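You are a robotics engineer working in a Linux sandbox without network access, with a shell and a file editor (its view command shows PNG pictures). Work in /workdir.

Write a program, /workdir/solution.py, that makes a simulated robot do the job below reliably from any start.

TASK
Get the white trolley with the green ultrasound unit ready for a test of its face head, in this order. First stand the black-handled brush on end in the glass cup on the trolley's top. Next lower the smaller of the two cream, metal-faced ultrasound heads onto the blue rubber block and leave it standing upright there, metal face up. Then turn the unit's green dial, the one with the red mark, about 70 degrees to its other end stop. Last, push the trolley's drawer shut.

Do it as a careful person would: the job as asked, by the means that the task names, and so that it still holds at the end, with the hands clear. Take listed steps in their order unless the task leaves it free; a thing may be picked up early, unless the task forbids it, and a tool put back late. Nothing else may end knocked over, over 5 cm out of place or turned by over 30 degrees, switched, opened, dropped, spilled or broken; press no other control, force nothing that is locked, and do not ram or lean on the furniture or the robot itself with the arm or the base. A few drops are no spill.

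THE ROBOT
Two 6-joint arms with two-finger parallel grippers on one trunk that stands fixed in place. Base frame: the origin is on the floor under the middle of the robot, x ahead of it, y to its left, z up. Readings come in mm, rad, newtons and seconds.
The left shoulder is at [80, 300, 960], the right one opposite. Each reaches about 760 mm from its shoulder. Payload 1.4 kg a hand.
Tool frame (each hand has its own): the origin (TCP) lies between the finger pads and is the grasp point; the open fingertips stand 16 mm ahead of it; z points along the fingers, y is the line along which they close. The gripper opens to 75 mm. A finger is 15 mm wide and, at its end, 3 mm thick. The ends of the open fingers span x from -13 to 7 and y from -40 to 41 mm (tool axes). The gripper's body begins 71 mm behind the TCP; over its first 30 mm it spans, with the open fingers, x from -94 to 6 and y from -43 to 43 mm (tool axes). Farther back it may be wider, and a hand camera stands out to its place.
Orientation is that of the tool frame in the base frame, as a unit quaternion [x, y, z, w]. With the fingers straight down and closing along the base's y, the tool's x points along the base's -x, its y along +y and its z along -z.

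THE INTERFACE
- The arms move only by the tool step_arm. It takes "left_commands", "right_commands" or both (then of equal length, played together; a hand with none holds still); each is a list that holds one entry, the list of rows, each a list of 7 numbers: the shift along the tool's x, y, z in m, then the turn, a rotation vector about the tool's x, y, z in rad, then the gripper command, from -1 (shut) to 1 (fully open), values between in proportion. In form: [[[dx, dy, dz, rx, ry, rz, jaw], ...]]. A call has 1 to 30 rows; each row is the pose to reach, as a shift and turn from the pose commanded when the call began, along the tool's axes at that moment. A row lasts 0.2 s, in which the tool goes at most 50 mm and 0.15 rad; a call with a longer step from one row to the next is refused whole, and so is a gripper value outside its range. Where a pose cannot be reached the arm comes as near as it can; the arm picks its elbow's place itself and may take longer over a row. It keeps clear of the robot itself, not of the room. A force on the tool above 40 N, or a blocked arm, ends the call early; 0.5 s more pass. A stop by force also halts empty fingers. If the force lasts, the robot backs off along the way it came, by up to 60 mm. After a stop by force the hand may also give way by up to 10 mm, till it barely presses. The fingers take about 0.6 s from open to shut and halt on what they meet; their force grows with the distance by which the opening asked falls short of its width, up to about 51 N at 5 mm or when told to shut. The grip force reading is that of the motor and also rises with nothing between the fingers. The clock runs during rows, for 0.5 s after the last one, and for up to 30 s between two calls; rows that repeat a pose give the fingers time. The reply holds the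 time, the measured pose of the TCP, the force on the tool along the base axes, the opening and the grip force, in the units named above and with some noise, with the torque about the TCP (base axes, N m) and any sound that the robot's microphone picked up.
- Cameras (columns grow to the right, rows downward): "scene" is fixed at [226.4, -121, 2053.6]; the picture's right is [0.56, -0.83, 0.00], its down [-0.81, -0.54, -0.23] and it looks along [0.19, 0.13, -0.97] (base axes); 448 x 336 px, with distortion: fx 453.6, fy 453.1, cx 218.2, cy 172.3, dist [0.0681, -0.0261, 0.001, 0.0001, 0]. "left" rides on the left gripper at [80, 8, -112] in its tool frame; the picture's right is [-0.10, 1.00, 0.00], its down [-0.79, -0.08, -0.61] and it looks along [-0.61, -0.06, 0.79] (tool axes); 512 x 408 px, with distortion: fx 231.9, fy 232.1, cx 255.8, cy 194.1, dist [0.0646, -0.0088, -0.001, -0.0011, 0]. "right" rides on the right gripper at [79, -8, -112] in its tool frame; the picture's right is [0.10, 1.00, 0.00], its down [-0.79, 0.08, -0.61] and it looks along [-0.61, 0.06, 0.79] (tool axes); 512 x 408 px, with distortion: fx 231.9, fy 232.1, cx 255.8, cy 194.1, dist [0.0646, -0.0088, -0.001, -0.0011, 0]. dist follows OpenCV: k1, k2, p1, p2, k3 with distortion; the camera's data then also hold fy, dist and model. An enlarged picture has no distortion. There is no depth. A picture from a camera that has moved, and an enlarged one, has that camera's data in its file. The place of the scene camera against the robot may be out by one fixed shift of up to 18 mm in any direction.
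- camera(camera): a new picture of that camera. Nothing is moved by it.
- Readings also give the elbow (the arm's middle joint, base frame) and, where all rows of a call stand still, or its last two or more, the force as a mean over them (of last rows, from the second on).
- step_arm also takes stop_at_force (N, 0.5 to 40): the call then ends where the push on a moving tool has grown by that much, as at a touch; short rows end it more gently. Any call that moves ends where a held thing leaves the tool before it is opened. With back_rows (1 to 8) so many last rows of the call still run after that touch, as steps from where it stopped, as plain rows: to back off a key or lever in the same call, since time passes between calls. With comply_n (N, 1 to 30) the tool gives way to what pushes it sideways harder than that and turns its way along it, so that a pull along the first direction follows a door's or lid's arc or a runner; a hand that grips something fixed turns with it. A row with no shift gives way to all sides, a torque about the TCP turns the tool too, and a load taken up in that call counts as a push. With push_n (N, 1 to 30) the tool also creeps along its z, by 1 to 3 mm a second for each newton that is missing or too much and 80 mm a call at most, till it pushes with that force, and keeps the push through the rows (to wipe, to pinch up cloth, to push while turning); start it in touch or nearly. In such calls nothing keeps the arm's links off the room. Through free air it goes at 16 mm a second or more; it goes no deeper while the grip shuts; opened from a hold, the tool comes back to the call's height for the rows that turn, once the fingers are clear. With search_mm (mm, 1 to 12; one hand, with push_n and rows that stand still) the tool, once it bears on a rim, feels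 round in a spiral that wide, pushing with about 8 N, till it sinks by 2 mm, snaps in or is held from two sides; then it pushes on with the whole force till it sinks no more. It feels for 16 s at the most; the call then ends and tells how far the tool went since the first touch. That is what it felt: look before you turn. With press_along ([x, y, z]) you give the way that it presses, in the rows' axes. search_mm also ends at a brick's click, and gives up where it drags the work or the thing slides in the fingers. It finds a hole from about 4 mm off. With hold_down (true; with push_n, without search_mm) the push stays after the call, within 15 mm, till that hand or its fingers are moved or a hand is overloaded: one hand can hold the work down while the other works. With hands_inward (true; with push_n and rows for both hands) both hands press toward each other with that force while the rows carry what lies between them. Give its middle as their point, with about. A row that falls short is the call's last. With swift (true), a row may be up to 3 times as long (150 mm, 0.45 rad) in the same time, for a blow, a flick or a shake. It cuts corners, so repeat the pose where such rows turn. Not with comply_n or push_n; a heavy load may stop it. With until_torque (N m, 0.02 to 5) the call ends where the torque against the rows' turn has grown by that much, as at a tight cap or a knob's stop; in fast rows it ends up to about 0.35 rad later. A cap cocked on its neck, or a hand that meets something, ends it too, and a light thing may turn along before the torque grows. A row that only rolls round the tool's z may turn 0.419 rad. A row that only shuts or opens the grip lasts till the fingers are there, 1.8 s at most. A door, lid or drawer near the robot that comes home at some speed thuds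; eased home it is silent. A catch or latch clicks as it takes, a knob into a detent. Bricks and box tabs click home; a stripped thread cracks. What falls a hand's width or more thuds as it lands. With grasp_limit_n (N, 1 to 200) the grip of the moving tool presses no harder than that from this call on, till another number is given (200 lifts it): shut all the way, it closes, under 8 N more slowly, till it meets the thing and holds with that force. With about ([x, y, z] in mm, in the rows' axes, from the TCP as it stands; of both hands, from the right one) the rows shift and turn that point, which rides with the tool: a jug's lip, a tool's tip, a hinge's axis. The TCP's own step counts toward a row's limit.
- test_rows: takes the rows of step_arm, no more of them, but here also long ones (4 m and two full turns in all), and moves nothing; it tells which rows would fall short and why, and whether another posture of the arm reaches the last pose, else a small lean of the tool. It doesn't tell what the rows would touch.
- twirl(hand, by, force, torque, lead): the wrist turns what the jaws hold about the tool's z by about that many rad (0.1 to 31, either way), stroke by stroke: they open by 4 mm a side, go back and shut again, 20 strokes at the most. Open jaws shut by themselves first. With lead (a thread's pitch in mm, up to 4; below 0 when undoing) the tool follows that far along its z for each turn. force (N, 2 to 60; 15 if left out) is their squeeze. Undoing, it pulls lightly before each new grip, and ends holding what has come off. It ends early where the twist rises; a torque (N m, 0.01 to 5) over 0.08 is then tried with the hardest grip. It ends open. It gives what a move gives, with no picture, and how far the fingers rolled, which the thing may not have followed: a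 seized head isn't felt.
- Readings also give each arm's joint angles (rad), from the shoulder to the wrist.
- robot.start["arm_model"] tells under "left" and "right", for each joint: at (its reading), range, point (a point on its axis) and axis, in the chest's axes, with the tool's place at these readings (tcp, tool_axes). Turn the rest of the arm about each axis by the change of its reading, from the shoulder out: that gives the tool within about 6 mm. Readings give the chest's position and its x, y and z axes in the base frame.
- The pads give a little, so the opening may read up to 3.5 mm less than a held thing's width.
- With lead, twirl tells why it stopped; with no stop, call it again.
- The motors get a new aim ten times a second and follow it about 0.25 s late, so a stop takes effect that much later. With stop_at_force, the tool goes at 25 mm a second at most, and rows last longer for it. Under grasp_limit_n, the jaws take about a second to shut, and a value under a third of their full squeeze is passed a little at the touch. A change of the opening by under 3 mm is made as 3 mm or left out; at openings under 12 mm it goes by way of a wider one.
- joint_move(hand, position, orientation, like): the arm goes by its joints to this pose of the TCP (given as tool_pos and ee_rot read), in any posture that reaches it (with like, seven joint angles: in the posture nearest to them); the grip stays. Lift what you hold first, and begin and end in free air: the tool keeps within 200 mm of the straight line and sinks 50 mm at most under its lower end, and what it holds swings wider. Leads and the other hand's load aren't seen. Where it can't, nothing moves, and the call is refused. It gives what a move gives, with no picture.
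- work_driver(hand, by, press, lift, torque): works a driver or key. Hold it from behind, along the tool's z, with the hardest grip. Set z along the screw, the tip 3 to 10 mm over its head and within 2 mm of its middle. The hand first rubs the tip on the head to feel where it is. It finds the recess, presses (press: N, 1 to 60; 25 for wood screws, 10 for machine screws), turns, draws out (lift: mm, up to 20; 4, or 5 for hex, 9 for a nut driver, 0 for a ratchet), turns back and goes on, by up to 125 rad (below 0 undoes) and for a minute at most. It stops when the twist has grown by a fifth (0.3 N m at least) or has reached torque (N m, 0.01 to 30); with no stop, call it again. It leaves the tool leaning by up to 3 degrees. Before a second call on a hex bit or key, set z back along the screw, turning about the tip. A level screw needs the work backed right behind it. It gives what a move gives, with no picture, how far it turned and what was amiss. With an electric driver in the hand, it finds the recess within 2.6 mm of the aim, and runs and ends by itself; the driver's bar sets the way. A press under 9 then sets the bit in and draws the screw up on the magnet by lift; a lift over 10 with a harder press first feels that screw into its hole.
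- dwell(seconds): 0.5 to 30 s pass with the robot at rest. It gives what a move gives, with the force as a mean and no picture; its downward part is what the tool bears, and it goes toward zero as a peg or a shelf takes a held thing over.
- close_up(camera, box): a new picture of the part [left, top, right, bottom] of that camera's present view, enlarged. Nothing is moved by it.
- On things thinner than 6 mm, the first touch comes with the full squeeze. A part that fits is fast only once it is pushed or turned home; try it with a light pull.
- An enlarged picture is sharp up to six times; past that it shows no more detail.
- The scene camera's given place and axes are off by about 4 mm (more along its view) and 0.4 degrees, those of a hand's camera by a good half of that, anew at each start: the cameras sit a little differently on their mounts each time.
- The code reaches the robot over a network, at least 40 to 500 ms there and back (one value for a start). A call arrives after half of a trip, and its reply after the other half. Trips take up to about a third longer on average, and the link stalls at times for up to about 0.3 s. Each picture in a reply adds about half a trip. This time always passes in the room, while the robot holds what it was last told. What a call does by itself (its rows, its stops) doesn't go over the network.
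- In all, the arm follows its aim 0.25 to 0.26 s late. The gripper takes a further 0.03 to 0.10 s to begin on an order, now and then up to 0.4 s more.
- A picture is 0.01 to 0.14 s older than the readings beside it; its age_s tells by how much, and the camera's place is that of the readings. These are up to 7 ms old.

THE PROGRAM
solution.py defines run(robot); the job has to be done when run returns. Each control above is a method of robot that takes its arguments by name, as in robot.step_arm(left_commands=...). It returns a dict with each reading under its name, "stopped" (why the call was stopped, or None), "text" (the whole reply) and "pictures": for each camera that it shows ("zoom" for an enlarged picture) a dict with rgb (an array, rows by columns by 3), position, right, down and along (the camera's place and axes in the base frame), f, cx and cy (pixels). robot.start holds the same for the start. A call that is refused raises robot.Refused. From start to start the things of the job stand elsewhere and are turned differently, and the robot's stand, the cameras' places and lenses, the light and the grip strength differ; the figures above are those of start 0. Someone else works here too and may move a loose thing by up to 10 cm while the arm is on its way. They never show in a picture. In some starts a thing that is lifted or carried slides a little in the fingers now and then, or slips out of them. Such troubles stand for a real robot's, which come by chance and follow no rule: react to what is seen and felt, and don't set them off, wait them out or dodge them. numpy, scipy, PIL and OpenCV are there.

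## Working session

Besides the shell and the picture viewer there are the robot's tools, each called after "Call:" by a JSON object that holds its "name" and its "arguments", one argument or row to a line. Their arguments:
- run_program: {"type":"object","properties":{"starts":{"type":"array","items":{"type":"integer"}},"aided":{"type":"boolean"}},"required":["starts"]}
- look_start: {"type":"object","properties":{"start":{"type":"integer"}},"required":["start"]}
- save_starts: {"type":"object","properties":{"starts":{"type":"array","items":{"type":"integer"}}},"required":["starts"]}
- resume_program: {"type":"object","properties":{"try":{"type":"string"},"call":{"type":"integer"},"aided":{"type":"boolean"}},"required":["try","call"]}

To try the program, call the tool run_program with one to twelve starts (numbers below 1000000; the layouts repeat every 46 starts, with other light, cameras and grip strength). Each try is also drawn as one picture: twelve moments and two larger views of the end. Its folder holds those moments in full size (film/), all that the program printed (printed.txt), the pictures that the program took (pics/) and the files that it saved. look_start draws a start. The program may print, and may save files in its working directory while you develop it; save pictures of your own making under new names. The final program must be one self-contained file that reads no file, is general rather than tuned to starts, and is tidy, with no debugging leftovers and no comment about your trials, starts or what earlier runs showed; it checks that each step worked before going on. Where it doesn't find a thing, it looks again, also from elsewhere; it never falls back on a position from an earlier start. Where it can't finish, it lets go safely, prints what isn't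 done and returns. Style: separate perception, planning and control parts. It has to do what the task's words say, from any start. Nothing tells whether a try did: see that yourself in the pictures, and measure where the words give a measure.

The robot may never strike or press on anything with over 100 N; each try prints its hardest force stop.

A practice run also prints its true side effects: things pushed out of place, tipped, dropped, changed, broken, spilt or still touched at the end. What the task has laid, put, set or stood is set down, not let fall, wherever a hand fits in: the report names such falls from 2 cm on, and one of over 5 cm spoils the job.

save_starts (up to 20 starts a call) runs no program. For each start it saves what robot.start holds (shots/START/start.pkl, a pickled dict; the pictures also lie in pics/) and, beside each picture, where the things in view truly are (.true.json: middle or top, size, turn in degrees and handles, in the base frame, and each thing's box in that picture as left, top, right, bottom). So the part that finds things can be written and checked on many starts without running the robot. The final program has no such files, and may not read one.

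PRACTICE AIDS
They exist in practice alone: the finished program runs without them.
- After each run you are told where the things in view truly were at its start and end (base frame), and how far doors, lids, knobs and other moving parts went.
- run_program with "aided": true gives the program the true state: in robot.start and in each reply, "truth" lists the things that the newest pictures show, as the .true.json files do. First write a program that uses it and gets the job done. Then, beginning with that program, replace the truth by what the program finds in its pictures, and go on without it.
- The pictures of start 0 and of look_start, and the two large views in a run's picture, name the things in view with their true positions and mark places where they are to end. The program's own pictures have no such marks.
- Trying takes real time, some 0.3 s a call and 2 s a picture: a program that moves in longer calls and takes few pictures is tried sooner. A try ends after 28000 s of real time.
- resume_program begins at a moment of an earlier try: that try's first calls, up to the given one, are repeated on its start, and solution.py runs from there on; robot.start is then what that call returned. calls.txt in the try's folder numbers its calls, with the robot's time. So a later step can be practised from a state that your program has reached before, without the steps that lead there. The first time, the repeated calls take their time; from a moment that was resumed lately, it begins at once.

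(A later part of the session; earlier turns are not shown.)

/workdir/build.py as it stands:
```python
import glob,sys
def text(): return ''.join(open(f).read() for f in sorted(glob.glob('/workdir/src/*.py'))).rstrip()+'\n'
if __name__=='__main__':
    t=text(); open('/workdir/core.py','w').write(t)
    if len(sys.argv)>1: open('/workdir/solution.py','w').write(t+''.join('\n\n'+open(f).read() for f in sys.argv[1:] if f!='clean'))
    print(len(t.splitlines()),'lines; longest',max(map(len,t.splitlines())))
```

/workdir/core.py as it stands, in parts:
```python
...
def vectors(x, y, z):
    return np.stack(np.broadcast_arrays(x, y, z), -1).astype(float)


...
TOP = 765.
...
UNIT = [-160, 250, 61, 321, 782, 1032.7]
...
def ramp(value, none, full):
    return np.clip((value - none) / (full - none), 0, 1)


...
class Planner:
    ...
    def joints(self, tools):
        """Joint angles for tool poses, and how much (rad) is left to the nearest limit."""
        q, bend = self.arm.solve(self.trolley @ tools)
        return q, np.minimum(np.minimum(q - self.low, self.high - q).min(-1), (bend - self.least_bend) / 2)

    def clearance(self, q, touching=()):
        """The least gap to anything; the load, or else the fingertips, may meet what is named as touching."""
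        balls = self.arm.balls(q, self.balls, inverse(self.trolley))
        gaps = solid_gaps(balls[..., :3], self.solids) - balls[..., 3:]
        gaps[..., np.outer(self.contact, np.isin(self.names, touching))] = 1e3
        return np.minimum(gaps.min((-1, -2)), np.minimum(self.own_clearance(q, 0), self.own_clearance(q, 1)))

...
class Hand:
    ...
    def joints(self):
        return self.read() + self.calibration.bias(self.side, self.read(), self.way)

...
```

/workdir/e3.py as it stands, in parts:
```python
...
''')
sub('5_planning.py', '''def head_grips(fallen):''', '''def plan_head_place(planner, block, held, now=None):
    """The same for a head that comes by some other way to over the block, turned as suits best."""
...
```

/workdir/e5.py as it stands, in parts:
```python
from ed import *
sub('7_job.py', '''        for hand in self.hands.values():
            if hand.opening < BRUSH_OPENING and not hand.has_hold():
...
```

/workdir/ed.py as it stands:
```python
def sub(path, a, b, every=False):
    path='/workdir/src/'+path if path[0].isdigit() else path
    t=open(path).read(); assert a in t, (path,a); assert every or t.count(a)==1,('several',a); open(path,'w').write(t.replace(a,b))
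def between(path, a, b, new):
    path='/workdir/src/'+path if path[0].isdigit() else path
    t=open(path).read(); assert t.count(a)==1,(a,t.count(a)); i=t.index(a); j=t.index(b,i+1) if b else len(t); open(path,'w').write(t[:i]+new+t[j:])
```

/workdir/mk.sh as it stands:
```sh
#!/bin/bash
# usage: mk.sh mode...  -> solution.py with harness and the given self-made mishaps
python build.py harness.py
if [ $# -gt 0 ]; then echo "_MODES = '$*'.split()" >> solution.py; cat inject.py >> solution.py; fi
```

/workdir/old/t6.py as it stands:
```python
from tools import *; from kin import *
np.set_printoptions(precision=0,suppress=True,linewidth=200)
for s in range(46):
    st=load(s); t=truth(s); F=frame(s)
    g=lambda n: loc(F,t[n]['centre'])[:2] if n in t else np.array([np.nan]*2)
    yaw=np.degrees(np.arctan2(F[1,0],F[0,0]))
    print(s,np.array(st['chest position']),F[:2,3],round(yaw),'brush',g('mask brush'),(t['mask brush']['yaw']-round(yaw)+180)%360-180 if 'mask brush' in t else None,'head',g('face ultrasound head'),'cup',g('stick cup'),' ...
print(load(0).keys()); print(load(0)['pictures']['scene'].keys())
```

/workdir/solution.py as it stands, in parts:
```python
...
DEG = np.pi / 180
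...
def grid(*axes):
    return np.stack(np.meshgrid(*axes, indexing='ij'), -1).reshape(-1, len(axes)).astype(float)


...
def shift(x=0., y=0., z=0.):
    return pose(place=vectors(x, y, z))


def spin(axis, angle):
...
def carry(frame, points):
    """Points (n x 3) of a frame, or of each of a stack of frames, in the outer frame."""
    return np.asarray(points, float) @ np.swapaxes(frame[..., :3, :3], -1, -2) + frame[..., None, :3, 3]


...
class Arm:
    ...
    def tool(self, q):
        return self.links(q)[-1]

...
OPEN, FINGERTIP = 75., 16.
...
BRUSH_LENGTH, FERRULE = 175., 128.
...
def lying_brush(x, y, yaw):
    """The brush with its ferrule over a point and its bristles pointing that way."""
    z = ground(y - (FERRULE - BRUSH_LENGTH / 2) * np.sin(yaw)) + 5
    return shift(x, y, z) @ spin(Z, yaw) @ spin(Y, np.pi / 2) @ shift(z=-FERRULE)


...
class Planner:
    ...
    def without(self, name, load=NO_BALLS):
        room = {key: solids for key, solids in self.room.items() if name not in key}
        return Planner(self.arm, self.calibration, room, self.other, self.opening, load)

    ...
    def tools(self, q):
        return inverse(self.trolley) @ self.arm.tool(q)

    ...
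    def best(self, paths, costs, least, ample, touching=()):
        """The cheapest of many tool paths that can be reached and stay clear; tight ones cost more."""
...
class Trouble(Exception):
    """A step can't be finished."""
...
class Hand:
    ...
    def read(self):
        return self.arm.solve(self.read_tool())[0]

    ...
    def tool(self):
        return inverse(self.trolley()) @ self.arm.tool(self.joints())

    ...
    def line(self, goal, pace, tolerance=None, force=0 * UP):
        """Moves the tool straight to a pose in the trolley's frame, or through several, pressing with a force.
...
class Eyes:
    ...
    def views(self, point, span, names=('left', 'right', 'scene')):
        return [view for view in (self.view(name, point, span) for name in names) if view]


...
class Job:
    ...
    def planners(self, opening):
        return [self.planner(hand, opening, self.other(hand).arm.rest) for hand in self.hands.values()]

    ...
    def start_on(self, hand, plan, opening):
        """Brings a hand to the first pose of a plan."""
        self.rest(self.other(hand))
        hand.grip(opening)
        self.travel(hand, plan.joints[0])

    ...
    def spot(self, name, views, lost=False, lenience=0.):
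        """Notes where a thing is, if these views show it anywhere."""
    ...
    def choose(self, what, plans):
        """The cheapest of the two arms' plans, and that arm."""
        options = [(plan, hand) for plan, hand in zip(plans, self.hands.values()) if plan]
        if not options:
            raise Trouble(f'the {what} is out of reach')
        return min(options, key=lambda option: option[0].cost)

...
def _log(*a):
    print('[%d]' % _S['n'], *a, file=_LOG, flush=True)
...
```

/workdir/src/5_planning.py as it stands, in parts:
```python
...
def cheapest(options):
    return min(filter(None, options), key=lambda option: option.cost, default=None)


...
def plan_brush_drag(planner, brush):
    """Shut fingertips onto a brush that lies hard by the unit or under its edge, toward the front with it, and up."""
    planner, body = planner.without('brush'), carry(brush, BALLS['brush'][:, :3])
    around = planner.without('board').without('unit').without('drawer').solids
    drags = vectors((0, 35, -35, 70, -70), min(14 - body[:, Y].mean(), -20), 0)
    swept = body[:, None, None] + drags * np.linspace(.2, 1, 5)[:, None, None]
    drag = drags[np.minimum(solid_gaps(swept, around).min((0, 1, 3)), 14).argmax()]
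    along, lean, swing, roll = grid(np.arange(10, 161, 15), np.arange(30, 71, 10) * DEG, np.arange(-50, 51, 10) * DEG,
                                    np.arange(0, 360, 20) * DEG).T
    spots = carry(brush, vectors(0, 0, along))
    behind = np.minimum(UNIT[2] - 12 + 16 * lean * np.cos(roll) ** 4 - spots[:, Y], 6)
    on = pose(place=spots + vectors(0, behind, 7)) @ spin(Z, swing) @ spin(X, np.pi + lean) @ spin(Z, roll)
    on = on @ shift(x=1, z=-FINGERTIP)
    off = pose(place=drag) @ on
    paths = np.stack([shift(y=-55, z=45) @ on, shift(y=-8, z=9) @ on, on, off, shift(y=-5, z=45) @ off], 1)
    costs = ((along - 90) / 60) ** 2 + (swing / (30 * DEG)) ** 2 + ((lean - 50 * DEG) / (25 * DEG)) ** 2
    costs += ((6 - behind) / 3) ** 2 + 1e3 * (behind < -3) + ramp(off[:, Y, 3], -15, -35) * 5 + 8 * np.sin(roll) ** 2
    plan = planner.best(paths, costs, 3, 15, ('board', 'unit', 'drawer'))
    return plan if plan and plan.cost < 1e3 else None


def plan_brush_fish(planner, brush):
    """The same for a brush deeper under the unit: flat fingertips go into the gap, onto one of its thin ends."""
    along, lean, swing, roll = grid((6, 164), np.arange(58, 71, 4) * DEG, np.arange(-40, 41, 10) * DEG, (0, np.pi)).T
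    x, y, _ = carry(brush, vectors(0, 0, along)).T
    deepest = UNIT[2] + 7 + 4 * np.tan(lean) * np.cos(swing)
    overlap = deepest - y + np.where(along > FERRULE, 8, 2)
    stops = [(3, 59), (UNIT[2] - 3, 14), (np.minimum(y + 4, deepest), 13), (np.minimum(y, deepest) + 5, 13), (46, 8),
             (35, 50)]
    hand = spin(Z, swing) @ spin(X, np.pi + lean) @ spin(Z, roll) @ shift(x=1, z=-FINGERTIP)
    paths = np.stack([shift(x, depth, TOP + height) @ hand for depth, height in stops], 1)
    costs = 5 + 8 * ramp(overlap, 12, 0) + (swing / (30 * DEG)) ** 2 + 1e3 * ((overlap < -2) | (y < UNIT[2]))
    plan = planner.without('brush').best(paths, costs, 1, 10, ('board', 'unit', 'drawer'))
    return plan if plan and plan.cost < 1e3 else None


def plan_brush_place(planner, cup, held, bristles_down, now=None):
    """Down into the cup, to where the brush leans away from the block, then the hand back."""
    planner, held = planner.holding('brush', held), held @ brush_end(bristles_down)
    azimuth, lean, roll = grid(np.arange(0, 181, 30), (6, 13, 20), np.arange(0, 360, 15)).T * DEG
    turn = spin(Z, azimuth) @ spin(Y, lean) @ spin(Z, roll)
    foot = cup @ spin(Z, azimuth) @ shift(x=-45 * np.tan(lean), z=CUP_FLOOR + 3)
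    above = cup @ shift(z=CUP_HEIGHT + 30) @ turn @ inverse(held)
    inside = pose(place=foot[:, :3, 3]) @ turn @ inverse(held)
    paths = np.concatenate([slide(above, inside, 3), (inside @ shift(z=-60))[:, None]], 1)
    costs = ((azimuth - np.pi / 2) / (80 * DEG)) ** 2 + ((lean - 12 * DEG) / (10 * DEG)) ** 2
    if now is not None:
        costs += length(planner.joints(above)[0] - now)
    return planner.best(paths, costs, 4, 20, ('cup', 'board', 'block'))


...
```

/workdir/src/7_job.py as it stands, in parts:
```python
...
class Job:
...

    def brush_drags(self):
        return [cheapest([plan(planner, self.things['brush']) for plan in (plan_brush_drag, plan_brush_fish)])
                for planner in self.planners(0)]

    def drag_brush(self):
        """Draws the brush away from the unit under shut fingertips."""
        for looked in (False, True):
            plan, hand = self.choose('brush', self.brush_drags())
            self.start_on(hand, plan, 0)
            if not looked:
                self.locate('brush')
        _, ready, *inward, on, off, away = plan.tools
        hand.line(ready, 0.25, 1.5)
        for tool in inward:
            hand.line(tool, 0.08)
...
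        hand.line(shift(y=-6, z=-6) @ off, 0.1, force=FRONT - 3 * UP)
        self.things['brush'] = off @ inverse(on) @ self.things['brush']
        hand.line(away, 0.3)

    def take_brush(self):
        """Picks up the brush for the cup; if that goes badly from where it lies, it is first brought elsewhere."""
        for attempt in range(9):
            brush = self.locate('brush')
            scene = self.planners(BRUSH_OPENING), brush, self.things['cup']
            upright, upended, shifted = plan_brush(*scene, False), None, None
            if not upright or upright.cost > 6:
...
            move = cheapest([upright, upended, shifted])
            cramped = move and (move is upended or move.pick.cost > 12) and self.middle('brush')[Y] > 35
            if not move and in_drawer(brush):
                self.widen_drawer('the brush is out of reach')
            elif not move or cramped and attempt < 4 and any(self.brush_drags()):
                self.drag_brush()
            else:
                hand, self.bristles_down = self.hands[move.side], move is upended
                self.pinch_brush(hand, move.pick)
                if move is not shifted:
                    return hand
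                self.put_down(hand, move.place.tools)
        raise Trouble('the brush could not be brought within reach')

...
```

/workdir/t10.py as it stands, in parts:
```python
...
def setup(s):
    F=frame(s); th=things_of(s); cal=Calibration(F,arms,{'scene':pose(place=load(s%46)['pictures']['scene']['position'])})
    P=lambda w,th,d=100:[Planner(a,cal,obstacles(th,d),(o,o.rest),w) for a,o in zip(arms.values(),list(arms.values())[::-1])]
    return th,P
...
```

```bash
cd /workdir && d=$(ls -d runs/*start2033 | tail -1); grep "TRUE mask\|PRINT\|REPLY\|find_lying\|line \|review_hold" $d/log.txt | sed -e 's/  */ /g' -e 's/\[ /[/g' | cut -c1-150 | head -60; tail -1 runs/033_start1003/calls.txt
```

```text
[0] TRUE mask brush ((89, 76, 770), 1, 0)
[18] find_lying_brush Match(v[128.35, 73.82, 0.12] z770 s[97 70 53 41] f[43 48 99 62] e1331) 5.2s
[21] find_lying_brush Match(v[-165.79, 299.79, 6.03] z770 s[98 99 4 55] f[16 20 99 67] e466) 2.1s
[25] find_lying_brush Match(v[126.92, 78.55, 0.11] z770 s[99 98 97 24] f[89 90 92 68] e841) 2.0s
[34] find_lying_brush Match(v[129.64, 74.52, 3.17] z770 s[99 93 0 67] f[49 86 0 63] e874) 2.6s
[38] find_lying_brush Match(v[128.34, 76.26, 0.02] z770 s[89 79 80 40] f[95 85 99 82] e1232) 2.4s
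[43] find_lying_brush Match(v[128.61, 77.44, 6.29] z770 s[33 91 99 22] f[97 95 97 83] e1296) 
[47] line right at [164.2 43.8 785. ] miss [0.6 0.8 0.5] [-0. -0. -0.1] w0.0 F[-5.9 -1.1 2.3] 4.9s
[48] line right at [164.7 61.6 781.3] miss [1.1 -2.4 -2.2] [-0.5 0.3 -0.2] w0.0 F[-6.8 -1.5 1.9] 4.4s
[49] TRUE mask brush ((89, 76, 774), 1, 5)
[49] line right at [166.1 66.2 776.9] miss [2.5 -1.5 1.4] [-0.1 0.2 -0.4] w0.0 F[-7.8 -2.3 6.6] 5.9s
[50] TRUE mask brush ((89, 65, 772), 2, 90)
[50] line right at [161.4 28.7 770.9] miss [-2.2 3.8 -1.6] [0.4 -1. -0.1] w0.0 F[6.4 1.3 0.5] 7.5s
[51] line right at [161.5 19.8 812.2] miss [-2.1 -0.1 -8.3] [-0.7 0.3 -0.1] w0.0 F[2.9 1.3 -2.7] 3.2s
[54] find_lying_brush Match(v[129.22, 68.89, 0.1] z770 s[38 99 99 39] f[79 79 99 80] e2120) 3.1s
[60] find_lying_brush Match(v[128.83, 66.45, 0.04] z770 s[89 99 64 65] f[89 72 95 78] e2178) 2.3s
[65] line right at [68.9 45.5 791. ] miss [-0.9 -0. -0.4] [-0.3 0. 0.3] w0.0 F[-1.7 0. 3.3] 5.6s
[66] TRUE mask brush ((89, 69, 772), 0, 90)
[66] line right at [70.5 48.1 771.4] miss [0.6 -5.4 -3.1] [-1.3 0.8 0.3] w0.0 F[-6.4 -2.5 6.9] 4.6s
[67] line right at [66.4 -3.6 771.7] miss [-3.4 -0.1 -4.8] [-0.5 -0.3 -0. ] w0.0 F[4.6 3. 0.5] 6.9s
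[68] line right at [66.8 -4.3 822.8] miss [-3.1 -1.9 -4.7] [-0.7 0.4 0.2] w0.0 F[2.1 0.8 -2.6] 3.1s
[71] find_lying_brush Match(v[129.02, 70.5, 0.03] z770 s[99 79 1 61] f[90 81 95 79] e3102) 2.3s
[76] find_lying_brush Match(v[113.26, 66.92, 6.26] z770 s[98 14 0 54] f[83 0 0 74] e1827) 3.8s
[80] find_lying_brush Match(v[128.57, 70.93, 0.03] z770 s[87 68 66 38] f[99 84 99 83] e1400) 2.1s
[84] line right at [164.1 44.1 786.2] miss [0.6 0.7 0.7] [-0. 0. -0.2] w0.0 F[-3.9 -0.8 2.1] 4.5s
[85] TRUE mask brush ((89, 74, 772), 3, 90)
[85] line right at [163.5 59.2 782.5] miss [-0.1 -2.1 -2. ] [-0.5 0.2 0. ] w0.0 F[-7. -1.5 2.3] 4.5s
[86] TRUE mask brush ((89, 75, 772), 4, 90)
[86] line right at [161.1 59.4 771.9] miss [-2.5 -2.9 -4.6] [-1.5 0.9 -0.3] w0.0 F[-5.9 -1.2 6.8] 4.3s
[87] line right at [160.2 29.6 771.6] miss [-3.4 4.2 -2. ] [0.2 -0.6 0.5] w0.0 F[6.5 2.2 0.2] 5.2s
[88] line right at [159.9 20.3 814.8] miss [-3.7 -0.1 -6.7] [-0.6 0.1 0.1] w0.0 F[4. 0.3 -3.5] 2.8s
[91] find_lying_brush Match(v[129.8, 82.1, 0.1] z770 s[32 62 50 21] f[97 96 99 74] e1370) 
[96] find_lying_brush Match(v[-137.07, 218.87, 1.36] z770 s[2 0 0 1] f[53 0 0 63] e14) 
[100] find_lying_brush Match(v[128.14, 78.1, 0.11] z770 s[99 99 99 33] f[93 80 99 68] e1022) 
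[104] line right at [10. 45.6 790.6] miss [0.1 0.1 -0.9] [-0.3 -0. -0. ] w0.0 F[0.6 -1.1 -0.9] 5.2s
[105] TRUE mask brush ((89, 75, 772), 3, 90)
[105] line right at [11.5 49.1 771.1] miss [1.7 -4.4 -3.4] [-1.2 0.9 -0.3] w0.0 F[-5.5 -3.5 6.7] 4.6s
[106] line right at [7.7 -13.5 771.9] miss [-2.1 -1.3 -4.6] [-0.9 -0.1 -0.1] w0.0 F[3.7 2.5 -0.8] 7.2s
[107] line right at [8.2 -13.1 823. ] miss [-1.7 -1.9 -4.4] [-0.8 0.3 0. ] w0.0 F[2.2 1.9 -3. ] 2.9s
[110] find_lying_brush Match(v[-120.43, 156.38, 2.23] z770 s[36 0 3 17] f[27 0 0 56] e287) 2.3s
[115] find_lying_brush Match(v[276.44, 115.65, 1.57] z770 s[77 0 0 44] f[81 0 0 61] e929) 
[121] find_lying_brush Match(v[-8.98, 4.15, 1.97] z655 s[96 99 99 62] f[13 0 0 43] e-198) 
[126] find_lying_brush Match(v[126.72, 78.68, 0.08] z770 s[89 59 47 19] f[98 66 99 81] e599) 3.8s
[131] find_lying_brush Match(v[129.75, 80.21, 0.12] z770 s[97 75 64 25] f[91 83 99 77] e1324) 3.6s
[138] find_lying_brush Match(v[-135.71, 249.72, 1.41] z770 s[4 0 0 2] f[89 0 0 64] e30) 2.4s
[142] find_lying_brush Match(v[127.98, 78.99, 0.08] z770 s[84 51 32 39] f[98 71 99 81] e1121) 
[148] line right at [4.9 42.7 782.5] miss [-0.5 -0.3 -2. ] [-0.1 -0. 0. ] w0.0 F[1.4 0.5 -1.2] 7.6s
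[149] line right at [6. 58.1 783.4] miss [0.6 0.3 -0. ] [-0.3 0.1 -0.2] w0.0 F[-3.4 -2.1 2.9] 3.7s
[150] TRUE mask brush ((88, 76, 772), 3, 83)
[150] line right at [6.1 61.2 779.9] miss [0.7 2.4 4.4] [0.7 -0. -0.2] w0.0 F[-0.7 -1.7 4.9] 4.6s
[151] TRUE mask brush ((88, 76, 772), 3, 90)
[151] line right at [3. 26.2 771. ] miss [-2.4 1.3 -1.4] [0.3 -0.6 0.3] w0.0 F[3.5 3.3 -0.6] 4.9s
[152] line right at [3.2 18.8 815. ] miss [-2.3 -1.2 -5.5] [-0.5 0.3 0.2] w0.0 F[1.9 0.7 -3.3] 2.9s
[155] find_lying_brush Match(v[-152.47, 229.8, 1.79] z770 s[3 0 0 2] f[94 0 0 65] e29) 
[160] find_lying_brush Match(v[272.42, 128.96, 1.6] z770 s[63 0 0 37] f[78 0 0 67] e940) 2.1s
[166] find_lying_brush Match(v[-8.99, 8.99, 2.08] z655 s[99 99 99 57] f[15 0 0 40] e-151) 
[171] find_lying_brush Match(v[130.66, 82.05, 0.13] z770 s[99 97 97 20] f[95 84 99 70] e816) 
[176] find_lying_brush Match(v[110.47, 79.39, 0.09] z770 s[97 9 0 36] f[89 0 0 74] e1380) 
[180] find_lying_brush Match(v[128.02, 76.78, 0.08] z770 s[99 99 99 72] f[94 77 98 73] e2942) 2.8s
[183] line right at [9.8 45.5 792.4] miss [0.4 0. 0.9] [0.4 -0.3 -0. ] w0.0 F[-3.1 -1.8 3.3] 3.1s
57 116.9 s step_arm
```

```bash
cd /workdir && cat > e8.py <<'EOF'
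def _stroke(job, along, e):
    t = _S['truth']['mask brush']; b = lying_brush(t[0][0], t[0][1], t[1] * DEG) @ shift(z=FERRULE - 87.5); spot = carry(b, [(0, 0, along)])[0]
    way = np.sign(t[0][0] - spot[0])
    turn = [T for T in spin(X, np.pi + (90 - e) * DEG) @ spin(Z, np.array([0, np.pi])) @ shift(x=-6, z=-FINGERTIP) if T[0, 0] * way > 0][0]
    stops = [(-12, 3, 824), (-12, 55, 774), (-12, 81, 769), (4, 81, 769), (45, 35, 769), (35, 25, 810)]
    paths = np.stack([shift(spot[0] + way * dx, y, z) @ turn for dx, y, z in stops])[None]
    plans = [p.without('brush').best(paths, 0, 0, 10, ('board', 'unit', 'drawer')) for p in job.planners(0)]
    if not any(plans): _log('EXP none', along, e); return
    plan, hand = job.choose('gap', plans)
    def note(w):
        T = hand.tool(); _log('EXP', w, hand.side, 'spot', spot, 'tip', carry(T, [(6, 0, FINGERTIP)])[0], 'pitch %.1f' % (np.arcsin(-T[2, 2]) / DEG), np.array(hand.readings[hand.side + '_wrist_force']))
    job.start_on(hand, plan, 0); job.eyes.views(spot, 40, [hand.side])
    hand.line(plan.tools[1], .2, 1.5)
    for T in plan.tools[2:5]: hand.line(T, .08); note('at')
    hand.line(plan.tools[5], .2)
def _exp(job):
    for along, e in _TESTS:
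        _stroke(job, along, e)
        t = _S['truth'].get('mask brush')
        if t and t[0][1] < 72: break
    raise Trouble('test over')
Job.stand_brush = _exp
EOF
./mk.sh; cat e8.py >> solution.py; echo "_TESTS = [(175, 22), (175, 26), (0, 22), (0, 26)]" >> solution.py
```

```text
2197 lines; longest 120
```

Call:
{"name": "resume_program", "arguments": {
  "try": "035_start2033",
  "call": 56,
  "aided": true
}}

```text
start 2033: the program ran to its end; ended at 195 s after 35 calls; force stops 0; side effects: none; picture: runs/043_start2033/film.png
truly, at the start (base frame, mm): mask brush middle [546.0, -87.0, 770.0], turned -45.0 degrees; stick cup middle [489.0, 255.0, 810.0], turned -130.0 degrees; face ultrasound head middle [445.0, 16.0, 834.0], turned -34.0 degrees; test block middle [394.0, 148.0, 783.0], turned -138.0 degrees; ultrasound unit head dial middle [660.0, -146.0, 853.0], turned to 0.0 degrees (shut 0.0, open 70.0); white trolley drawer middle [505.0, -61.0, 671.0], slid to 100.0 (shut 0.0, open 270.0); lip wands box middle [548.0, 315.0, 796.0], turned -45.0 degrees; eye shield middle [426.0, 103.0, 654.0], turned -49.0 degrees; ultrasound unit start button middle [578.0, -51.0, 857.0], slid to -0.0 (shut 0.0, open 2.0); ultrasound unit cord middle [687.0, 326.0, 763.0]; body ultrasound head middle [598.0, 194.0, 1106.0], turned -135.0 degrees; gel pad sachet middle [556.0, -120.0, 651.0], turned -42.0 degrees; eye shield middle [379.0, 53.0, 654.0], turned -41.0 degrees; gel pad sachet middle [624.0, -188.0, 651.0], turned -42.0 degrees; gel pad sachet middle [489.0, -53.0, 651.0], turned -46.0 degrees; ultrasound unit middle [672.0, 42.0, 979.0], turned -45.0 degrees
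truly, at the end (base frame, mm): mask brush middle [622.0, -70.0, 770.0], turned -44.0 degrees; stick cup middle [489.0, 255.0, 810.0], turned -130.0 degrees; face ultrasound head middle [445.0, 16.0, 834.0], turned -34.0 degrees; test block middle [394.0, 148.0, 783.0], turned -138.0 degrees; ultrasound unit head dial middle [660.0, -146.0, 853.0], turned to 0.0 degrees (shut 0.0, open 70.0); white trolley drawer middle [505.0, -61.0, 671.0], slid to 100.0 (shut 0.0, open 270.0); lip wands box middle [548.0, 315.0, 796.0], turned -45.0 degrees; body ultrasound head middle [598.0, 194.0, 1106.0], turned -135.0 degrees
truly, parts that move: ultrasound unit head dial turns from 0 (shut) to 70 (open) degrees: 0 at the start, 0 to 0 on the way, 0 at the end; white trolley drawer slides from 0 (shut) to 270 (open) mm: 100 at the start, 100 to 100 on the way, 100 at the end; ultrasound unit start button slides from 0 (shut) to 2 (open) mm: -0 at the start, -0 to -0 on the way, -0 at the end; ultrasound unit power button slides from 0 (shut) to 2 (open) mm: -0 at the start, -0 to -0 on the way, -0 at the end
Stopped: test over. Not done: stand the brush in the cup; set the face head on the block; turn the dial; shut the drawer; see that it all still holds
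calls 32 pics 19 135s
```

```bash
cd /workdir && d=$(ls -d runs/*start2033 | tail -1); grep "EXP\|TRUE mask\|PRINT\|REPLY" $d/log.txt | cut -c1-170
```

```text
[0]       TRUE mask brush ((89, 76, 770), 1, 0)
[31] EXP none 175 22
[31] EXP none 175 26
[31] EXP none 0 22
[31] EXP none 0 26
[31] PRINT Stopped: test over. Not done: stand the brush in the cup; set the face head on the block; turn the dial; shut the drawer; see that it all still holds
[32] PRINT calls 32 pics 19 135s
```

```bash
cd /workdir && cat > t75.py <<'EOF'
from t10 import *
np.set_printoptions(precision=1,suppress=True,linewidth=200)
for s in (9,2,19):
  th,P=setup(s)
  for p in P(0,th):
    p=p.without('brush')
    for x,way in ((176,-1),(90,-1),(0,1),(-60,1)):
      for straight in (1,0):
        row=''
        for e in (20,24,28,34):
          ok=[]
          for sw in range(-60,61,10):
            turn=[T for T in spin(Z,sw*DEG)@spin(X,np.pi+(90-e)*DEG)@spin(Z,np.array([0,np.pi]))@shift(x=1,z=-FINGERTIP) if (T[0,0]*way>0)==straight][0]
            stops=[(-19,3,824),(-19,55,774),(-19,77,770),(0,77,770),(35,38,770),(25,25,810)]
            path=np.stack([shift(x+way*dx,y,z)@turn for dx,y,z in stops])
            q,sp=p.joints(path)
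            if sp.min()>0: ok.append((sw,int(p.clearance(q,('board','unit','drawer')).min())))
          if ok: row+=' e%d:%d..%d(c%d)'%(e,ok[0][0],ok[-1][0],max(c for _,c in ok))
        if row: print(s,p.arm.side,x,way,'straight' if straight else 'slant',row)
EOF
python t75.py
```

```text
9 left 90 -1 straight  e20:-60..-50(c-48) e24:-60..-50(c-46) e28:-60..-50(c-42) e34:-60..-60(c-59)
9 left 90 -1 slant  e20:-60..-50(c-44) e24:-60..-50(c-45) e28:-60..-50(c-47) e34:-60..-50(c-51)
9 left 0 1 straight  e20:-60..-50(c-44) e24:-60..-50(c-45) e28:-60..-50(c-47) e34:-60..-50(c-51)
9 left 0 1 slant  e20:-60..-30(c-12) e24:-60..-30(c-15) e28:-60..-30(c-19) e34:-60..-30(c-25)
9 left -60 1 straight  e20:-60..-50(c-37) e24:-60..-50(c-36) e28:-60..-50(c-39) e34:-60..-50(c-39)
9 left -60 1 slant  e20:-60..-20(c-34) e24:-60..-20(c-36) e28:-60..-20(c-35) e34:-60..-20(c-38)
9 right 176 -1 straight  e20:-60..10(c2) e24:-60..10(c6) e28:-60..10(c12) e34:-60..0(c13)
9 right 176 -1 slant  e20:-60..0(c2) e24:-60..0(c4) e28:-60..0(c11) e34:-60..-10(c8)
9 right 90 -1 straight  e20:-60..30(c2) e24:-50..20(c7) e28:-50..20(c13) e34:-50..20(c16)
9 right 90 -1 slant  e20:-60..10(c2) e24:-60..10(c7) e28:-60..0(c13) e34:-60..0(c16)
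9 right 0 1 straight  e20:-60..20(c-3) e24:-60..20(c-6) e28:-60..10(c-26) e34:-60..10(c-30)
9 right 0 1 slant  e20:-50..40(c2) e24:-50..40(c7) e28:-40..40(c11) e34:-40..40(c8)
9 right -60 1 straight  e20:-60..20(c-33) e24:-60..20(c-34) e28:-60..20(c-34) e34:-60..20(c-37)
9 right -60 1 slant  e20:-40..50(c-13) e24:-40..50(c-13) e28:-40..50(c-13) e34:-40..50(c-14)
2 left 90 -1 slant  e20:-60..-50(c-44) e24:-60..-50(c-45) e28:-60..-60(c-64) e34:-60..-60(c-67)
2 left 0 1 straight  e20:-60..-50(c-45) e24:-60..-50(c-47) e28:-60..-60(c-64) e34:-60..-60(c-67)
2 left 0 1 slant  e20:-60..-50(c-26) e24:-60..-50(c-26) e28:-60..-50(c-29) e34:-60..-50(c-34)
2 left -60 1 straight  e20:-60..-50(c-45) e24:-60..-50(c-44) e28:-60..-60(c-43) e34:-60..-60(c-45)
2 left -60 1 slant  e20:-60..-30(c-33) e24:-60..-30(c-34) e28:-60..-30(c-34) e34:-60..-30(c-32)
2 right 176 -1 straight  e20:-60..10(c2) e24:-60..10(c6) e28:-60..0(c12) e34:-60..0(c13)
2 right 176 -1 slant  e20:-60..0(c2) e24:-60..-10(c3) e28:-60..-10(c11) e34:-60..-10(c8)
2 right 90 -1 straight  e20:-60..20(c2) e24:-60..20(c7) e28:-60..20(c13) e34:-60..20(c16)
2 right 90 -1 slant  e20:-60..0(c2) e24:-60..0(c7) e28:-60..0(c13) e34:-60..-10(c8)
2 right 0 1 straight  e20:-60..10(c2) e24:-60..10(c7) e28:-60..10(c13) e34:-60..0(c16)
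2 right 0 1 slant  e20:-60..40(c2) e24:-50..40(c7) e28:-50..40(c13) e34:-50..40(c16)
2 right -60 1 straight  e20:-60..20(c2) e24:-60..10(c4) e28:-60..10(c3) e34:-60..10(c1)
2 right -60 1 slant  e20:-50..50(c2) e24:-50..50(c7) e28:-40..50(c11) e34:-40..50(c8)
19 left 90 -1 straight  e20:-60..-60(c-52) e24:-60..-60(c-54)
19 left 90 -1 slant  e20:-60..-50(c-54) e24:-60..-60(c-60) e28:-60..-60(c-64) e34:-60..-60(c-67)
19 left 0 1 straight  e20:-60..-60(c-58) e24:-60..-60(c-60) e28:-60..-60(c-64) e34:-60..-60(c-67)
19 left 0 1 slant  e20:-60..-40(c-33) e24:-60..-40(c-37) e28:-60..-40(c-38) e34:-60..-50(c-40)
19 left -60 1 straight  e20:-60..-60(c-39) e24:-60..-60(c-38) e28:-60..-60(c-37)
19 left -60 1 slant  e20:-60..-30(c-35) e24:-60..-30(c-38) e28:-60..-30(c-39) e34:-60..-30(c-40)
```

```bash
cd /workdir && python - <<'EOF'
s=open('e8.py').read()
a=s.index("    turn = ["); b=s.index("    if not any(plans)")
s=s[:a]+"""    swing, roll = grid(np.arange(-30, 31, 5) * DEG, (0, np.pi)).T
    turn = spin(Z, swing) @ spin(X, np.pi + (90 - e) * DEG) @ spin(Z, roll) @ shift(x=-6, z=-FINGERTIP)
    stops = [(-12, 3, 824), (-12, 55, 774), (-12, 81, 770), (4, 81, 770), (45, 35, 770), (35, 25, 810)]
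    paths = np.stack([shift(spot[0] + way * dx, y, z) @ turn for dx, y, z in stops], 1)
    plans = [p.without('brush').best(paths, (swing / .2) ** 2 + 100 * (turn[:, 0, 0] * way < 0), 0, 10, ('board', 'unit', 'drawer')) for p in job.planners(0)]
"""+s[b:]
s=s.replace("'pitch %.1f'","'c%.1f' % plan.cost, T[:3, 2] * 100, 'pitch %.1f'")
open('e8.py','w').write(s)
EOF
./mk.sh; cat e8.py >> solution.py; echo "_TESTS = [(175, 22), (175, 26), (0, 22), (0, 26)]" >> solution.py
```

```text
2197 lines; longest 120
```

Call:
{"name": "resume_program", "arguments": {
  "try": "035_start2033",
  "call": 56,
  "aided": true
}}

```text
start 2033: the program ran to its end; ended at 294 s after 77 calls; force stops 0; side effects: none; picture: runs/044_start2033/film.png
truly, at the start (base frame, mm): mask brush middle [546.0, -87.0, 770.0], turned -45.0 degrees; stick cup middle [489.0, 255.0, 810.0], turned -130.0 degrees; face ultrasound head middle [445.0, 16.0, 834.0], turned -34.0 degrees; test block middle [394.0, 148.0, 783.0], turned -138.0 degrees; ultrasound unit head dial middle [660.0, -146.0, 853.0], turned to 0.0 degrees (shut 0.0, open 70.0); white trolley drawer middle [505.0, -61.0, 671.0], slid to 100.0 (shut 0.0, open 270.0); lip wands box middle [548.0, 315.0, 796.0], turned -45.0 degrees; eye shield middle [426.0, 103.0, 654.0], turned -49.0 degrees; ultrasound unit start button middle [578.0, -51.0, 857.0], slid to -0.0 (shut 0.0, open 2.0); ultrasound unit cord middle [687.0, 326.0, 763.0]; body ultrasound head middle [598.0, 194.0, 1106.0], turned -135.0 degrees; gel pad sachet middle [556.0, -120.0, 651.0], turned -42.0 degrees; eye shield middle [379.0, 53.0, 654.0], turned -41.0 degrees; gel pad sachet middle [624.0, -188.0, 651.0], turned -42.0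 degrees; gel pad sachet middle [489.0, -53.0, 651.0], turned -46.0 degrees; ultrasound unit middle [672.0, 42.0, 979.0], turned -45.0 degrees
truly, at the end (base frame, mm): mask brush middle [623.0, -63.0, 770.0], turned -49.0 degrees; stick cup middle [489.0, 255.0, 810.0], turned -130.0 degrees; face ultrasound head middle [445.0, 16.0, 834.0], turned -34.0 degrees; test block middle [394.0, 148.0, 783.0], turned -138.0 degrees; ultrasound unit head dial middle [660.0, -146.0, 853.0], turned to 0.0 degrees (shut 0.0, open 70.0); white trolley drawer middle [505.0, -61.0, 671.0], slid to 100.0 (shut 0.0, open 270.0); lip wands box middle [548.0, 315.0, 796.0], turned -45.0 degrees; body ultrasound head middle [598.0, 194.0, 1106.0], turned -135.0 degrees
truly, parts that move: ultrasound unit head dial turns from 0 (shut) to 70 (open) degrees: 0 at the start, 0 to 0 on the way, 0 at the end; white trolley drawer slides from 0 (shut) to 270 (open) mm: 100 at the start, 100 to 100 on the way, 100 at the end; ultrasound unit start button slides from 0 (shut) to 2 (open) mm: -0 at the start, -0 to -0 on the way, -0 at the end; ultrasound unit power button slides from 0 (shut) to 2 (open) mm: -0 at the start, -0 to -0 on the way, -0 at the end
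Stopped: test over. Not done: stand the brush in the cup; set the face head on the block; turn the dial; shut the drawer; see that it all still holds
calls 74 pics 27 262s
```

```bash
cd /workdir && d=$(ls -d runs/*start2033 | tail -1); grep "EXP\|TRUE mask\|PRINT\|REPLY" $d/log.txt | cut -c1-170
```

```text
[0]       TRUE mask brush ((89, 76, 770), 1, 0)
[38] EXP at right spot [176.5  77.5 770. ] tip [188.9  80.3 769.5] c2.1 [ 16.   91.1 -38. ] pitch 22.4 [-6.  -0.9  2.3]
[39] EXP at right spot [176.5  77.5 770. ] tip [178.   78.8 766.4] c2.1 [ 17.5  91.  -37.6] pitch 22.1 [ 4.8 -0.5 -3.3]
[40]       TRUE mask brush ((88, 76, 770), 1, 0)
[41] EXP at right spot [176.5  77.5 770. ] tip [131.3  34.2 766.7] c2.1 [ 16.6  91.1 -37.9] pitch 22.3 [ 3.1 -0.5 -3.1]
[49] EXP at right spot [175.5  77.5 770. ] tip [188.3  80.8 770.4] c1.0 [ 15.8  88.4 -44. ] pitch 26.1 [-4.1 -1.   1.9]
[50]       TRUE mask brush ((86, 76, 770), 2, 0)
[50] EXP at right spot [175.5  77.5 770. ] tip [174.   80.1 766.3] c1.0 [ 16.2  88.2 -44.2] pitch 26.2 [ 5.2 -0.1 -2.6]
[51]       TRUE mask brush ((84, 77, 770), 2, 0)
[52] EXP at right spot [175.5  77.5 770. ] tip [130.8  33.7 766.7] c1.0 [ 15.9  88.2 -44.4] pitch 26.4 [ 4.2 -0.8 -2.4]
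[59]       TRUE mask brush ((85, 82, 770), -3, 0)
[59] EXP at right spot [ -3.4  73.9 770. ] tip [-13.9  81.7 771.6] c101.5 [  0.6  93.  -36.8] pitch 21.6 [-3.9 -2.4  2.7]
[60]       TRUE mask brush ((85, 82, 770), -4, 0)
[60] EXP at right spot [ -3.4  73.9 770. ] tip [ -0.6  81.4 771.8] c101.5 [  0.1  92.8 -37.3] pitch 21.9 [-3.9 -0.6  1.6]
[61] EXP at right spot [ -3.4  73.9 770. ] tip [ 39.1  33.5 766.9] c101.5 [  0.1  92.6 -37.7] pitch 22.1 [ 2.5  1.4 -2.1]
[68] EXP at right spot [ -2.3  88.1 770. ] tip [-13.7  79.  769.4] c100.4 [ -7.5  89.4 -44.2] pitch 26.2 [-5.6 -3.1  3.7]
[69] EXP at right spot [ -2.3  88.1 770. ] tip [ -0.3  79.1 768.2] c100.4 [ -8.3  89.2 -44.5] pitch 26.4 [-4.7 -1.3  1.8]
[70] EXP at right spot [ -2.3  88.1 770. ] tip [ 42.2  33.7 766.9] c100.4 [ -7.8  89.4 -44. ] pitch 26.1 [ 2.7  1.6 -2.3]
[71] PRINT Stopped: test over. Not done: stand the brush in the cup; set the face head on the block; turn the dial; shut the drawer; see that it all still holds
[74] PRINT calls 74 pics 27 262s
```

```bash
cd /workdir && python - <<'EOF'
from ed import *
between('5_planning.py', 'def plan_brush_fish', 'def plan_brush_place', '''def plan_brush_fish(planner, brush, flat):
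    """The same for a brush deeper under the unit: the fingertips go level into the gap, then down on a thin part.

    Bristles that lie flat reach farthest forward, but the stroke rolls them on edge, so they serve only once."""
    along, lean, swing, roll = grid((20, 45, 164) if flat else (20, 45), np.arange(54, 71, 4) * DEG,
                                    np.arange(-40, 41, 10) * DEG, (0, np.pi)).T
    (x, y, _), bristles = carry(brush, vectors(0, 0, along)).T, along > FERRULE
    deepest = UNIT[2] + 7 + 4 * np.tan(lean) * np.cos(swing)
    overlap, depth = deepest - y + np.where(bristles, 4, -4 - along / 20), np.minimum(y + 12, deepest)
    stops = [(3, 59), (np.minimum(y - 6, UNIT[2] - 3), 14), (depth, 13), (depth + 4, 13), (35, 8), (25, 50)]
    hand = spin(Z, swing) @ spin(X, np.pi + lean) @ spin(Z, roll) @ shift(x=1, z=-FINGERTIP)
    paths = np.stack([shift(x, back, TOP + height) @ hand for back, height in stops], 1)
    costs = 2 + 3 * bristles + 8 * ramp(overlap, 7, 0) + (lean - 54 * DEG) / (8 * DEG) + (swing / (30 * DEG)) ** 2
    costs += 1e3 * ((overlap < -4) | (y < UNIT[2] - 10))
    plan = planner.without('brush').best(paths, costs, 1, 10, ('board', 'unit', 'drawer'))
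    return plan if plan and plan.cost < 1e3 else None


''')
sub('5_planning.py', """ + 8 * np.sin(roll) ** 2
""", """ + 8 * np.sin(roll) ** 2
    costs += 14 * ramp(spots[:, Y], UNIT[2] - 8, UNIT[2] + 2)
""")
between('7_job.py', '    def brush_drags', '            self.start_on(hand, plan, 0)\n            if not looked', '''    def brush_drags(self, first):
        brush = self.things['brush']
        return [cheapest([plan_brush_drag(planner, brush), plan_brush_fish(planner, brush, first)])
                for planner in self.planners(0)]

    def drag_brush(self, first):
        """Draws the brush away from the unit under shut fingertips."""
        for looked in (False, True):
            plan, hand = self.choose('brush', self.brush_drags(first))
''')
sub('7_job.py', """any(self.brush_drags()):
                self.drag_brush()""", """any(self.brush_drags(attempt == 0)):
                self.drag_brush(attempt == 0)""")
EOF
./mk.sh; sed -n '/def brush_drags/,/def stand_brush/p' src/7_job.py
```

```text
2202 lines; longest 120
    def brush_drags(self, first):
        brush = self.things['brush']
        return [cheapest([plan_brush_drag(planner, brush), plan_brush_fish(planner, brush, first)])
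                for planner in self.planners(0)]

    def drag_brush(self, first):
        """Draws the brush away from the unit under shut fingertips."""
        for looked in (False, True):
            plan, hand = self.choose('brush', self.brush_drags(first))
            self.start_on(hand, plan, 0)
            if not looked:
                self.locate('brush')
        _, ready, *inward, on, off, away = plan.tools
        hand.line(ready, 0.25, 1.5)
        for tool in inward:
            hand.line(tool, 0.08)
        hand.line(shift(z=-8) @ on, 0.1, force=-3 * UP)
        hand.line(shift(y=-6, z=-6) @ off, 0.1, force=FRONT - 3 * UP)
        self.things['brush'] = off @ inverse(on) @ self.things['brush']
        hand.line(away, 0.3)

    def take_brush(self):
        """Picks up the brush for the cup; if that goes badly from where it lies, it is first brought elsewhere."""
        for attempt in range(9):
            brush = self.locate('brush')
            scene = self.planners(BRUSH_OPENING), brush, self.things['cup']
            upright, upended, shifted = plan_brush(*scene, False), None, None
            if not upright or upright.cost > 6:
                upended, shifted = plan_brush(*scene, True), attempt < 6 and plan_brush_shift(*scene)
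            move = cheapest([upright, upended, shifted])
            cramped = move and (move is upended or move.pick.cost > 12) and self.middle('brush')[Y] > 35
            if not move and in_drawer(brush):
                self.widen_drawer('the brush is out of reach')
            elif not move or cramped and attempt < 4 and any(self.brush_drags(attempt == 0)):
                self.drag_brush(attempt == 0)
            else:
                hand, self.bristles_down = self.hands[move.side], move is upended
                self.pinch_brush(hand, move.pick)
                if move is not shifted:
                    return hand
                self.put_down(hand, move.place.tools)
        raise Trouble('the brush could not be brought within reach')

    def stand_brush(self):
```

Call:
{"name": "resume_program", "arguments": {
  "try": "035_start2033",
  "call": 56,
  "aided": true
}}

```text
start 2033: the program ran to its end; ended at 486 s after 190 calls; force stops 0; side effects: none; picture: runs/045_start2033/film.png
truly, at the start (base frame, mm): mask brush middle [546.0, -87.0, 770.0], turned -45.0 degrees; stick cup middle [489.0, 255.0, 810.0], turned -130.0 degrees; face ultrasound head middle [445.0, 16.0, 834.0], turned -34.0 degrees; test block middle [394.0, 148.0, 783.0], turned -138.0 degrees; ultrasound unit head dial middle [660.0, -146.0, 853.0], turned to 0.0 degrees (shut 0.0, open 70.0); white trolley drawer middle [505.0, -61.0, 671.0], slid to 100.0 (shut 0.0, open 270.0); lip wands box middle [548.0, 315.0, 796.0], turned -45.0 degrees; eye shield middle [426.0, 103.0, 654.0], turned -49.0 degrees; ultrasound unit start button middle [578.0, -51.0, 857.0], slid to -0.0 (shut 0.0, open 2.0); ultrasound unit cord middle [687.0, 326.0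, 763.0]; body ultrasound head middle [598.0, 194.0, 1106.0], turned -135.0 degrees; gel pad sachet middle [556.0, -120.0, 651.0], turned -42.0 degrees; eye shield middle [379.0, 53.0, 654.0], turned -41.0 degrees; gel pad sachet middle [624.0, -188.0, 651.0], turned -42.0 degrees; gel pad sachet middle [489.0, -53.0, 651.0], turned -46.0 degrees; ultrasound unit middle [672.0, 42.0, 979.0], turned -45.0 degrees
truly, at the end (base frame, mm): mask brush middle [504.0, 242.0, 849.0], turned -36.0 degrees; stick cup middle [489.0, 255.0, 810.0], turned -130.0 degrees; face ultrasound head middle [394.0, 150.0, 870.0], turned -64.0 degrees; test block middle [394.0, 148.0, 783.0], turned -138.0 degrees; ultrasound unit head dial middle [660.0, -146.0, 853.0], turned to 70.0 degrees (shut 0.0, open 70.0); white trolley drawer middle [576.0, 10.0, 671.0], slid to 0.0 (shut 0.0, open 270.0); lip wands box middle [548.0, 315.0, 796.0], turned -45.0 degrees; body ultrasound head middle [598.0, 194.0, 1106.0], turned -135.0 degrees
truly, parts that move: ultrasound unit head dial turns from 0 (shut) to 70 (open) degrees: 0 at the start, 0 to 70 on the way, 70 at the end; white trolley drawer slides from 0 (shut) to 270 (open) mm: 100 at the start, 0 to 100 on the way, 0 at the end; ultrasound unit start button slides from 0 (shut) to 2 (open) mm: -0 at the start, -0 to -0 on the way, -0 at the end; ultrasound unit power button slides from 0 (shut) to 2 (open) mm: -0 at the start, -0 to -0 on the way, -0 at the end
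The job is done.
calls 187 pics 91 589s
```

Call:
{"name": "resume_program", "arguments": {
  "try": "033_start1003",
  "call": 57,
  "aided": true
}}

```text
start 1003: the program ran to its end; ended at 514 s after 189 calls; force stops 0; side effects: none; picture: runs/046_start1003/film.png
truly, at the start (base frame, mm): mask brush middle [546.0, -87.0, 770.0], turned -45.0 degrees; stick cup middle [506.0, 240.0, 810.0], turned -143.0 degrees; face ultrasound head middle [378.0, 81.0, 834.0], turned -135.0 degrees; test block middle [410.0, 170.0, 783.0], turned -135.0 degrees; ultrasound unit head dial middle [660.0, -146.0, 853.0], turned to 0.0 degrees (shut 0.0, open 70.0); white trolley drawer middle [505.0, -61.0, 671.0], slid to 100.0 (shut 0.0, open 270.0); lip wands box middle [548.0, 315.0, 796.0], turned -45.0 degrees; ultrasound unit start button middle [578.0, -51.0, 857.0], slid to -0.0 (shut 0.0, open 2.0); ultrasound unit cord middle [687.0, 326.0, 763.0]; eye shield middle [426.0, 103.0, 654.0], turned -49.0 degrees; body ultrasound head middle [598.0, 194.0, 1106.0], turned -135.0 degrees; gel pad sachet middle [556.0, -120.0, 651.0], turned -42.0 degrees; gel pad sachet middle [624.0, -188.0, 651.0], turned -42.0 degrees; eye shield middle [379.0, 53.0, 654.0], turned -41.0 degrees; gel pad sachet middle [489.0, -53.0, 651.0], turned -46.0 degrees; ultrasound unit middle [672.0, 42.0, 979.0], turned -45.0 degrees
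truly, at the end (base frame, mm): mask brush middle [486.0, 228.0, 854.0], turned -175.0 degrees; stick cup middle [505.0, 240.0, 810.0], turned -143.0 degrees; face ultrasound head middle [410.0, 168.0, 870.0], turned -150.0 degrees; test block middle [410.0, 170.0, 783.0], turned -135.0 degrees; ultrasound unit head dial middle [660.0, -146.0, 853.0], turned to 69.7 degrees (shut 0.0, open 70.0); white trolley drawer middle [576.0, 10.0, 671.0], slid to -0.0 (shut 0.0, open 270.0); lip wands box middle [548.0, 315.0, 796.0], turned -45.0 degrees; body ultrasound head middle [598.0, 194.0, 1106.0], turned -135.0 degrees
truly, parts that move: ultrasound unit head dial turns from 0 (shut) to 70 (open) degrees: 0 at the start, 0 to 70 on the way, 69.7 at the end; white trolley drawer slides from 0 (shut) to 270 (open) mm: 100 at the start, -0 to 100 on the way, -0 at the end; ultrasound unit start button slides from 0 (shut) to 2 (open) mm: -0 at the start, -0 to -0 on the way, -0 at the end; ultrasound unit power button slides from 0 (shut) to 2 (open) mm: -0 at the start, -0 to -0 on the way, -0 at the end
The job is done.
calls 186 pics 96 655s
```

```bash
cd /workdir && cat > br.sh <<'EOF'
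#!/bin/bash
d=$(ls -d runs/*start$1 | tail -1); echo $d; sed '/pinch_brush/q' $d/log.txt | grep "TRUE mask\|PRINT\|REPLY\|line " | sed -e 's/  */ /g' -e 's/\[ /[/g' -e 's/miss.*F/F/' -e 's/mask brush //' | cut -c1-90 | head -${2:-40}
EOF
chmod +x br.sh; ./br.sh 2033 28; ./br.sh 1003 28
```

```text
runs/045_start2033
[0] TRUE ((89, 76, 770), 1, 0)
[43] line right at [163.9 43. 784. ] F[4. -0.2 -3.2] 4.5s
[44] line right at [165.1 62.2 781.3] F[-6.5 -1.7 2.9] 4.9s
[45] TRUE ((89, 76, 775), 1, 5)
[45] line right at [166.6 66.3 777.5] F[-3.6 -3.2 5.3] 5.4s
[46] TRUE ((89, 65, 772), 2, 90)
[46] line right at [162.1 17.3 771.2] F[5.5 2.1 -0.7] 6.9s
[47] line right at [161.2 9.1 814. ] F[4.1 0.4 -3.2] 2.6s
[65] line right at [22.9 41.9 789.8] F[2.4 2.1 -3.8] 7.1s
[66] line right at [24.8 53.9 785.8] F[-7.1 -3.4 2.7] 4.7s
[67] TRUE ((89, 65, 772), 2, 89)
[67] line right at [25.2 54.4 783.7] F[-8.9 -5.9 9.1] 6.7s
[68] TRUE ((89, 55, 770), 1, 180)
[68] line right at [21. 19.1 774.5] F[4.5 3. -0.5] 6.8s
[69] line right at [21.5 11. 821. ] F[3.6 2.5 -2.8] 2.7s
[82] line right at [44.7 36.7 788. ] F[0.1 -1.2 0. ] 5.6s
[83] line right at [44.9 54.7 787.4] F[-4.9 -1.9 2.6] 3.8s
[84] TRUE ((89, 58, 772), 1, 154)
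[84] line right at [44.3 58.5 781. ] F[-5.7 -2.7 6.1] 4.7s
[85] TRUE ((88, 24, 770), 1, 180)
[85] line right at [43. 21.9 781.7] F[4. 2.3 1.7] 6.0s
[86] TRUE ((87, 23, 770), 1, 180)
[86] line right at [42.4 12. 819.8] F[3.1 1.9 -2. ] 2.9s
[93] line right at [121.3 12.4 802.1] F[-2.9 -1.2 1.1] 2.7s
[95] line right at [124. 19.3 787.1] F[-9.3 -2.6 2. ] 2.8s
[96] TRUE ((87, 25, 770), 2, 180)
[97] line right at [125.4 20.4 783.5] F[0.8 -0.2 5. ] 2.4s
[98] TRUE ((87, 25, 772), 2, 154)
runs/046_start1003
[0] TRUE ((9, 78, 770), -1, 0)
[48] line right at [85.2 44. 785. ] F[-1. -0.1 -1.5] 7.9s
[49] line right at [85.7 62.2 781. ] F[-4.7 -2.2 2.5] 5.8s
[50] TRUE ((9, 78, 775), -1, 6)
[50] line right at [86.2 66.4 777. ] F[-6.6 -3.4 6.7] 6.5s
[51] TRUE ((8, 66, 772), 0, 90)
[51] line right at [82.5 14.3 770.9] F[2.7 2.6 -2.1] 8.8s
[52] line right at [83.1 7.7 815.5] F[1.7 0.5 -4. ] 4.1s
[72] line right at [-62.1 43.3 784.1] F[-2.2 -1.4 1.9] 5.4s
[73] line right at [-61.4 62.2 781.4] F[-3.5 -2.9 1.9] 4.8s
[74] TRUE ((8, 68, 772), 0, 83)
[74] line right at [-61.6 63.5 779.2] F[-10. -7.8 9.7] 7.1s
[75] TRUE ((8, 23, 772), 0, 90)
[75] line right at [-62.9 17.5 779.3] F[2.6 1.9 0.4] 8.1s
[76] TRUE ((7, 23, 772), 0, 90)
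[76] line right at [-61.2 8.5 813.3] F[1.8 1.1 -4.3] 3.6s
[84] line right at [45.8 13. 799.9] F[-2.1 -0.6 -0.3] 4.4s
[86] line right at [46.6 18. 787.2] F[-2.4 -2.2 4.5] 2.9s
[87] TRUE ((7, 25, 772), 2, 90)
[88] line right at [47.7 19.8 783.2] F[3.3 -0.7 7.4] 2.5s
[89] TRUE ((8, 26, 773), 0, 115)
[90] TRUE ((11, 6, 833), 1, 113)
[90] line right at [51.6 1.1 844. ] F[-4.1 -1.1 -1.5] 4.6s
```

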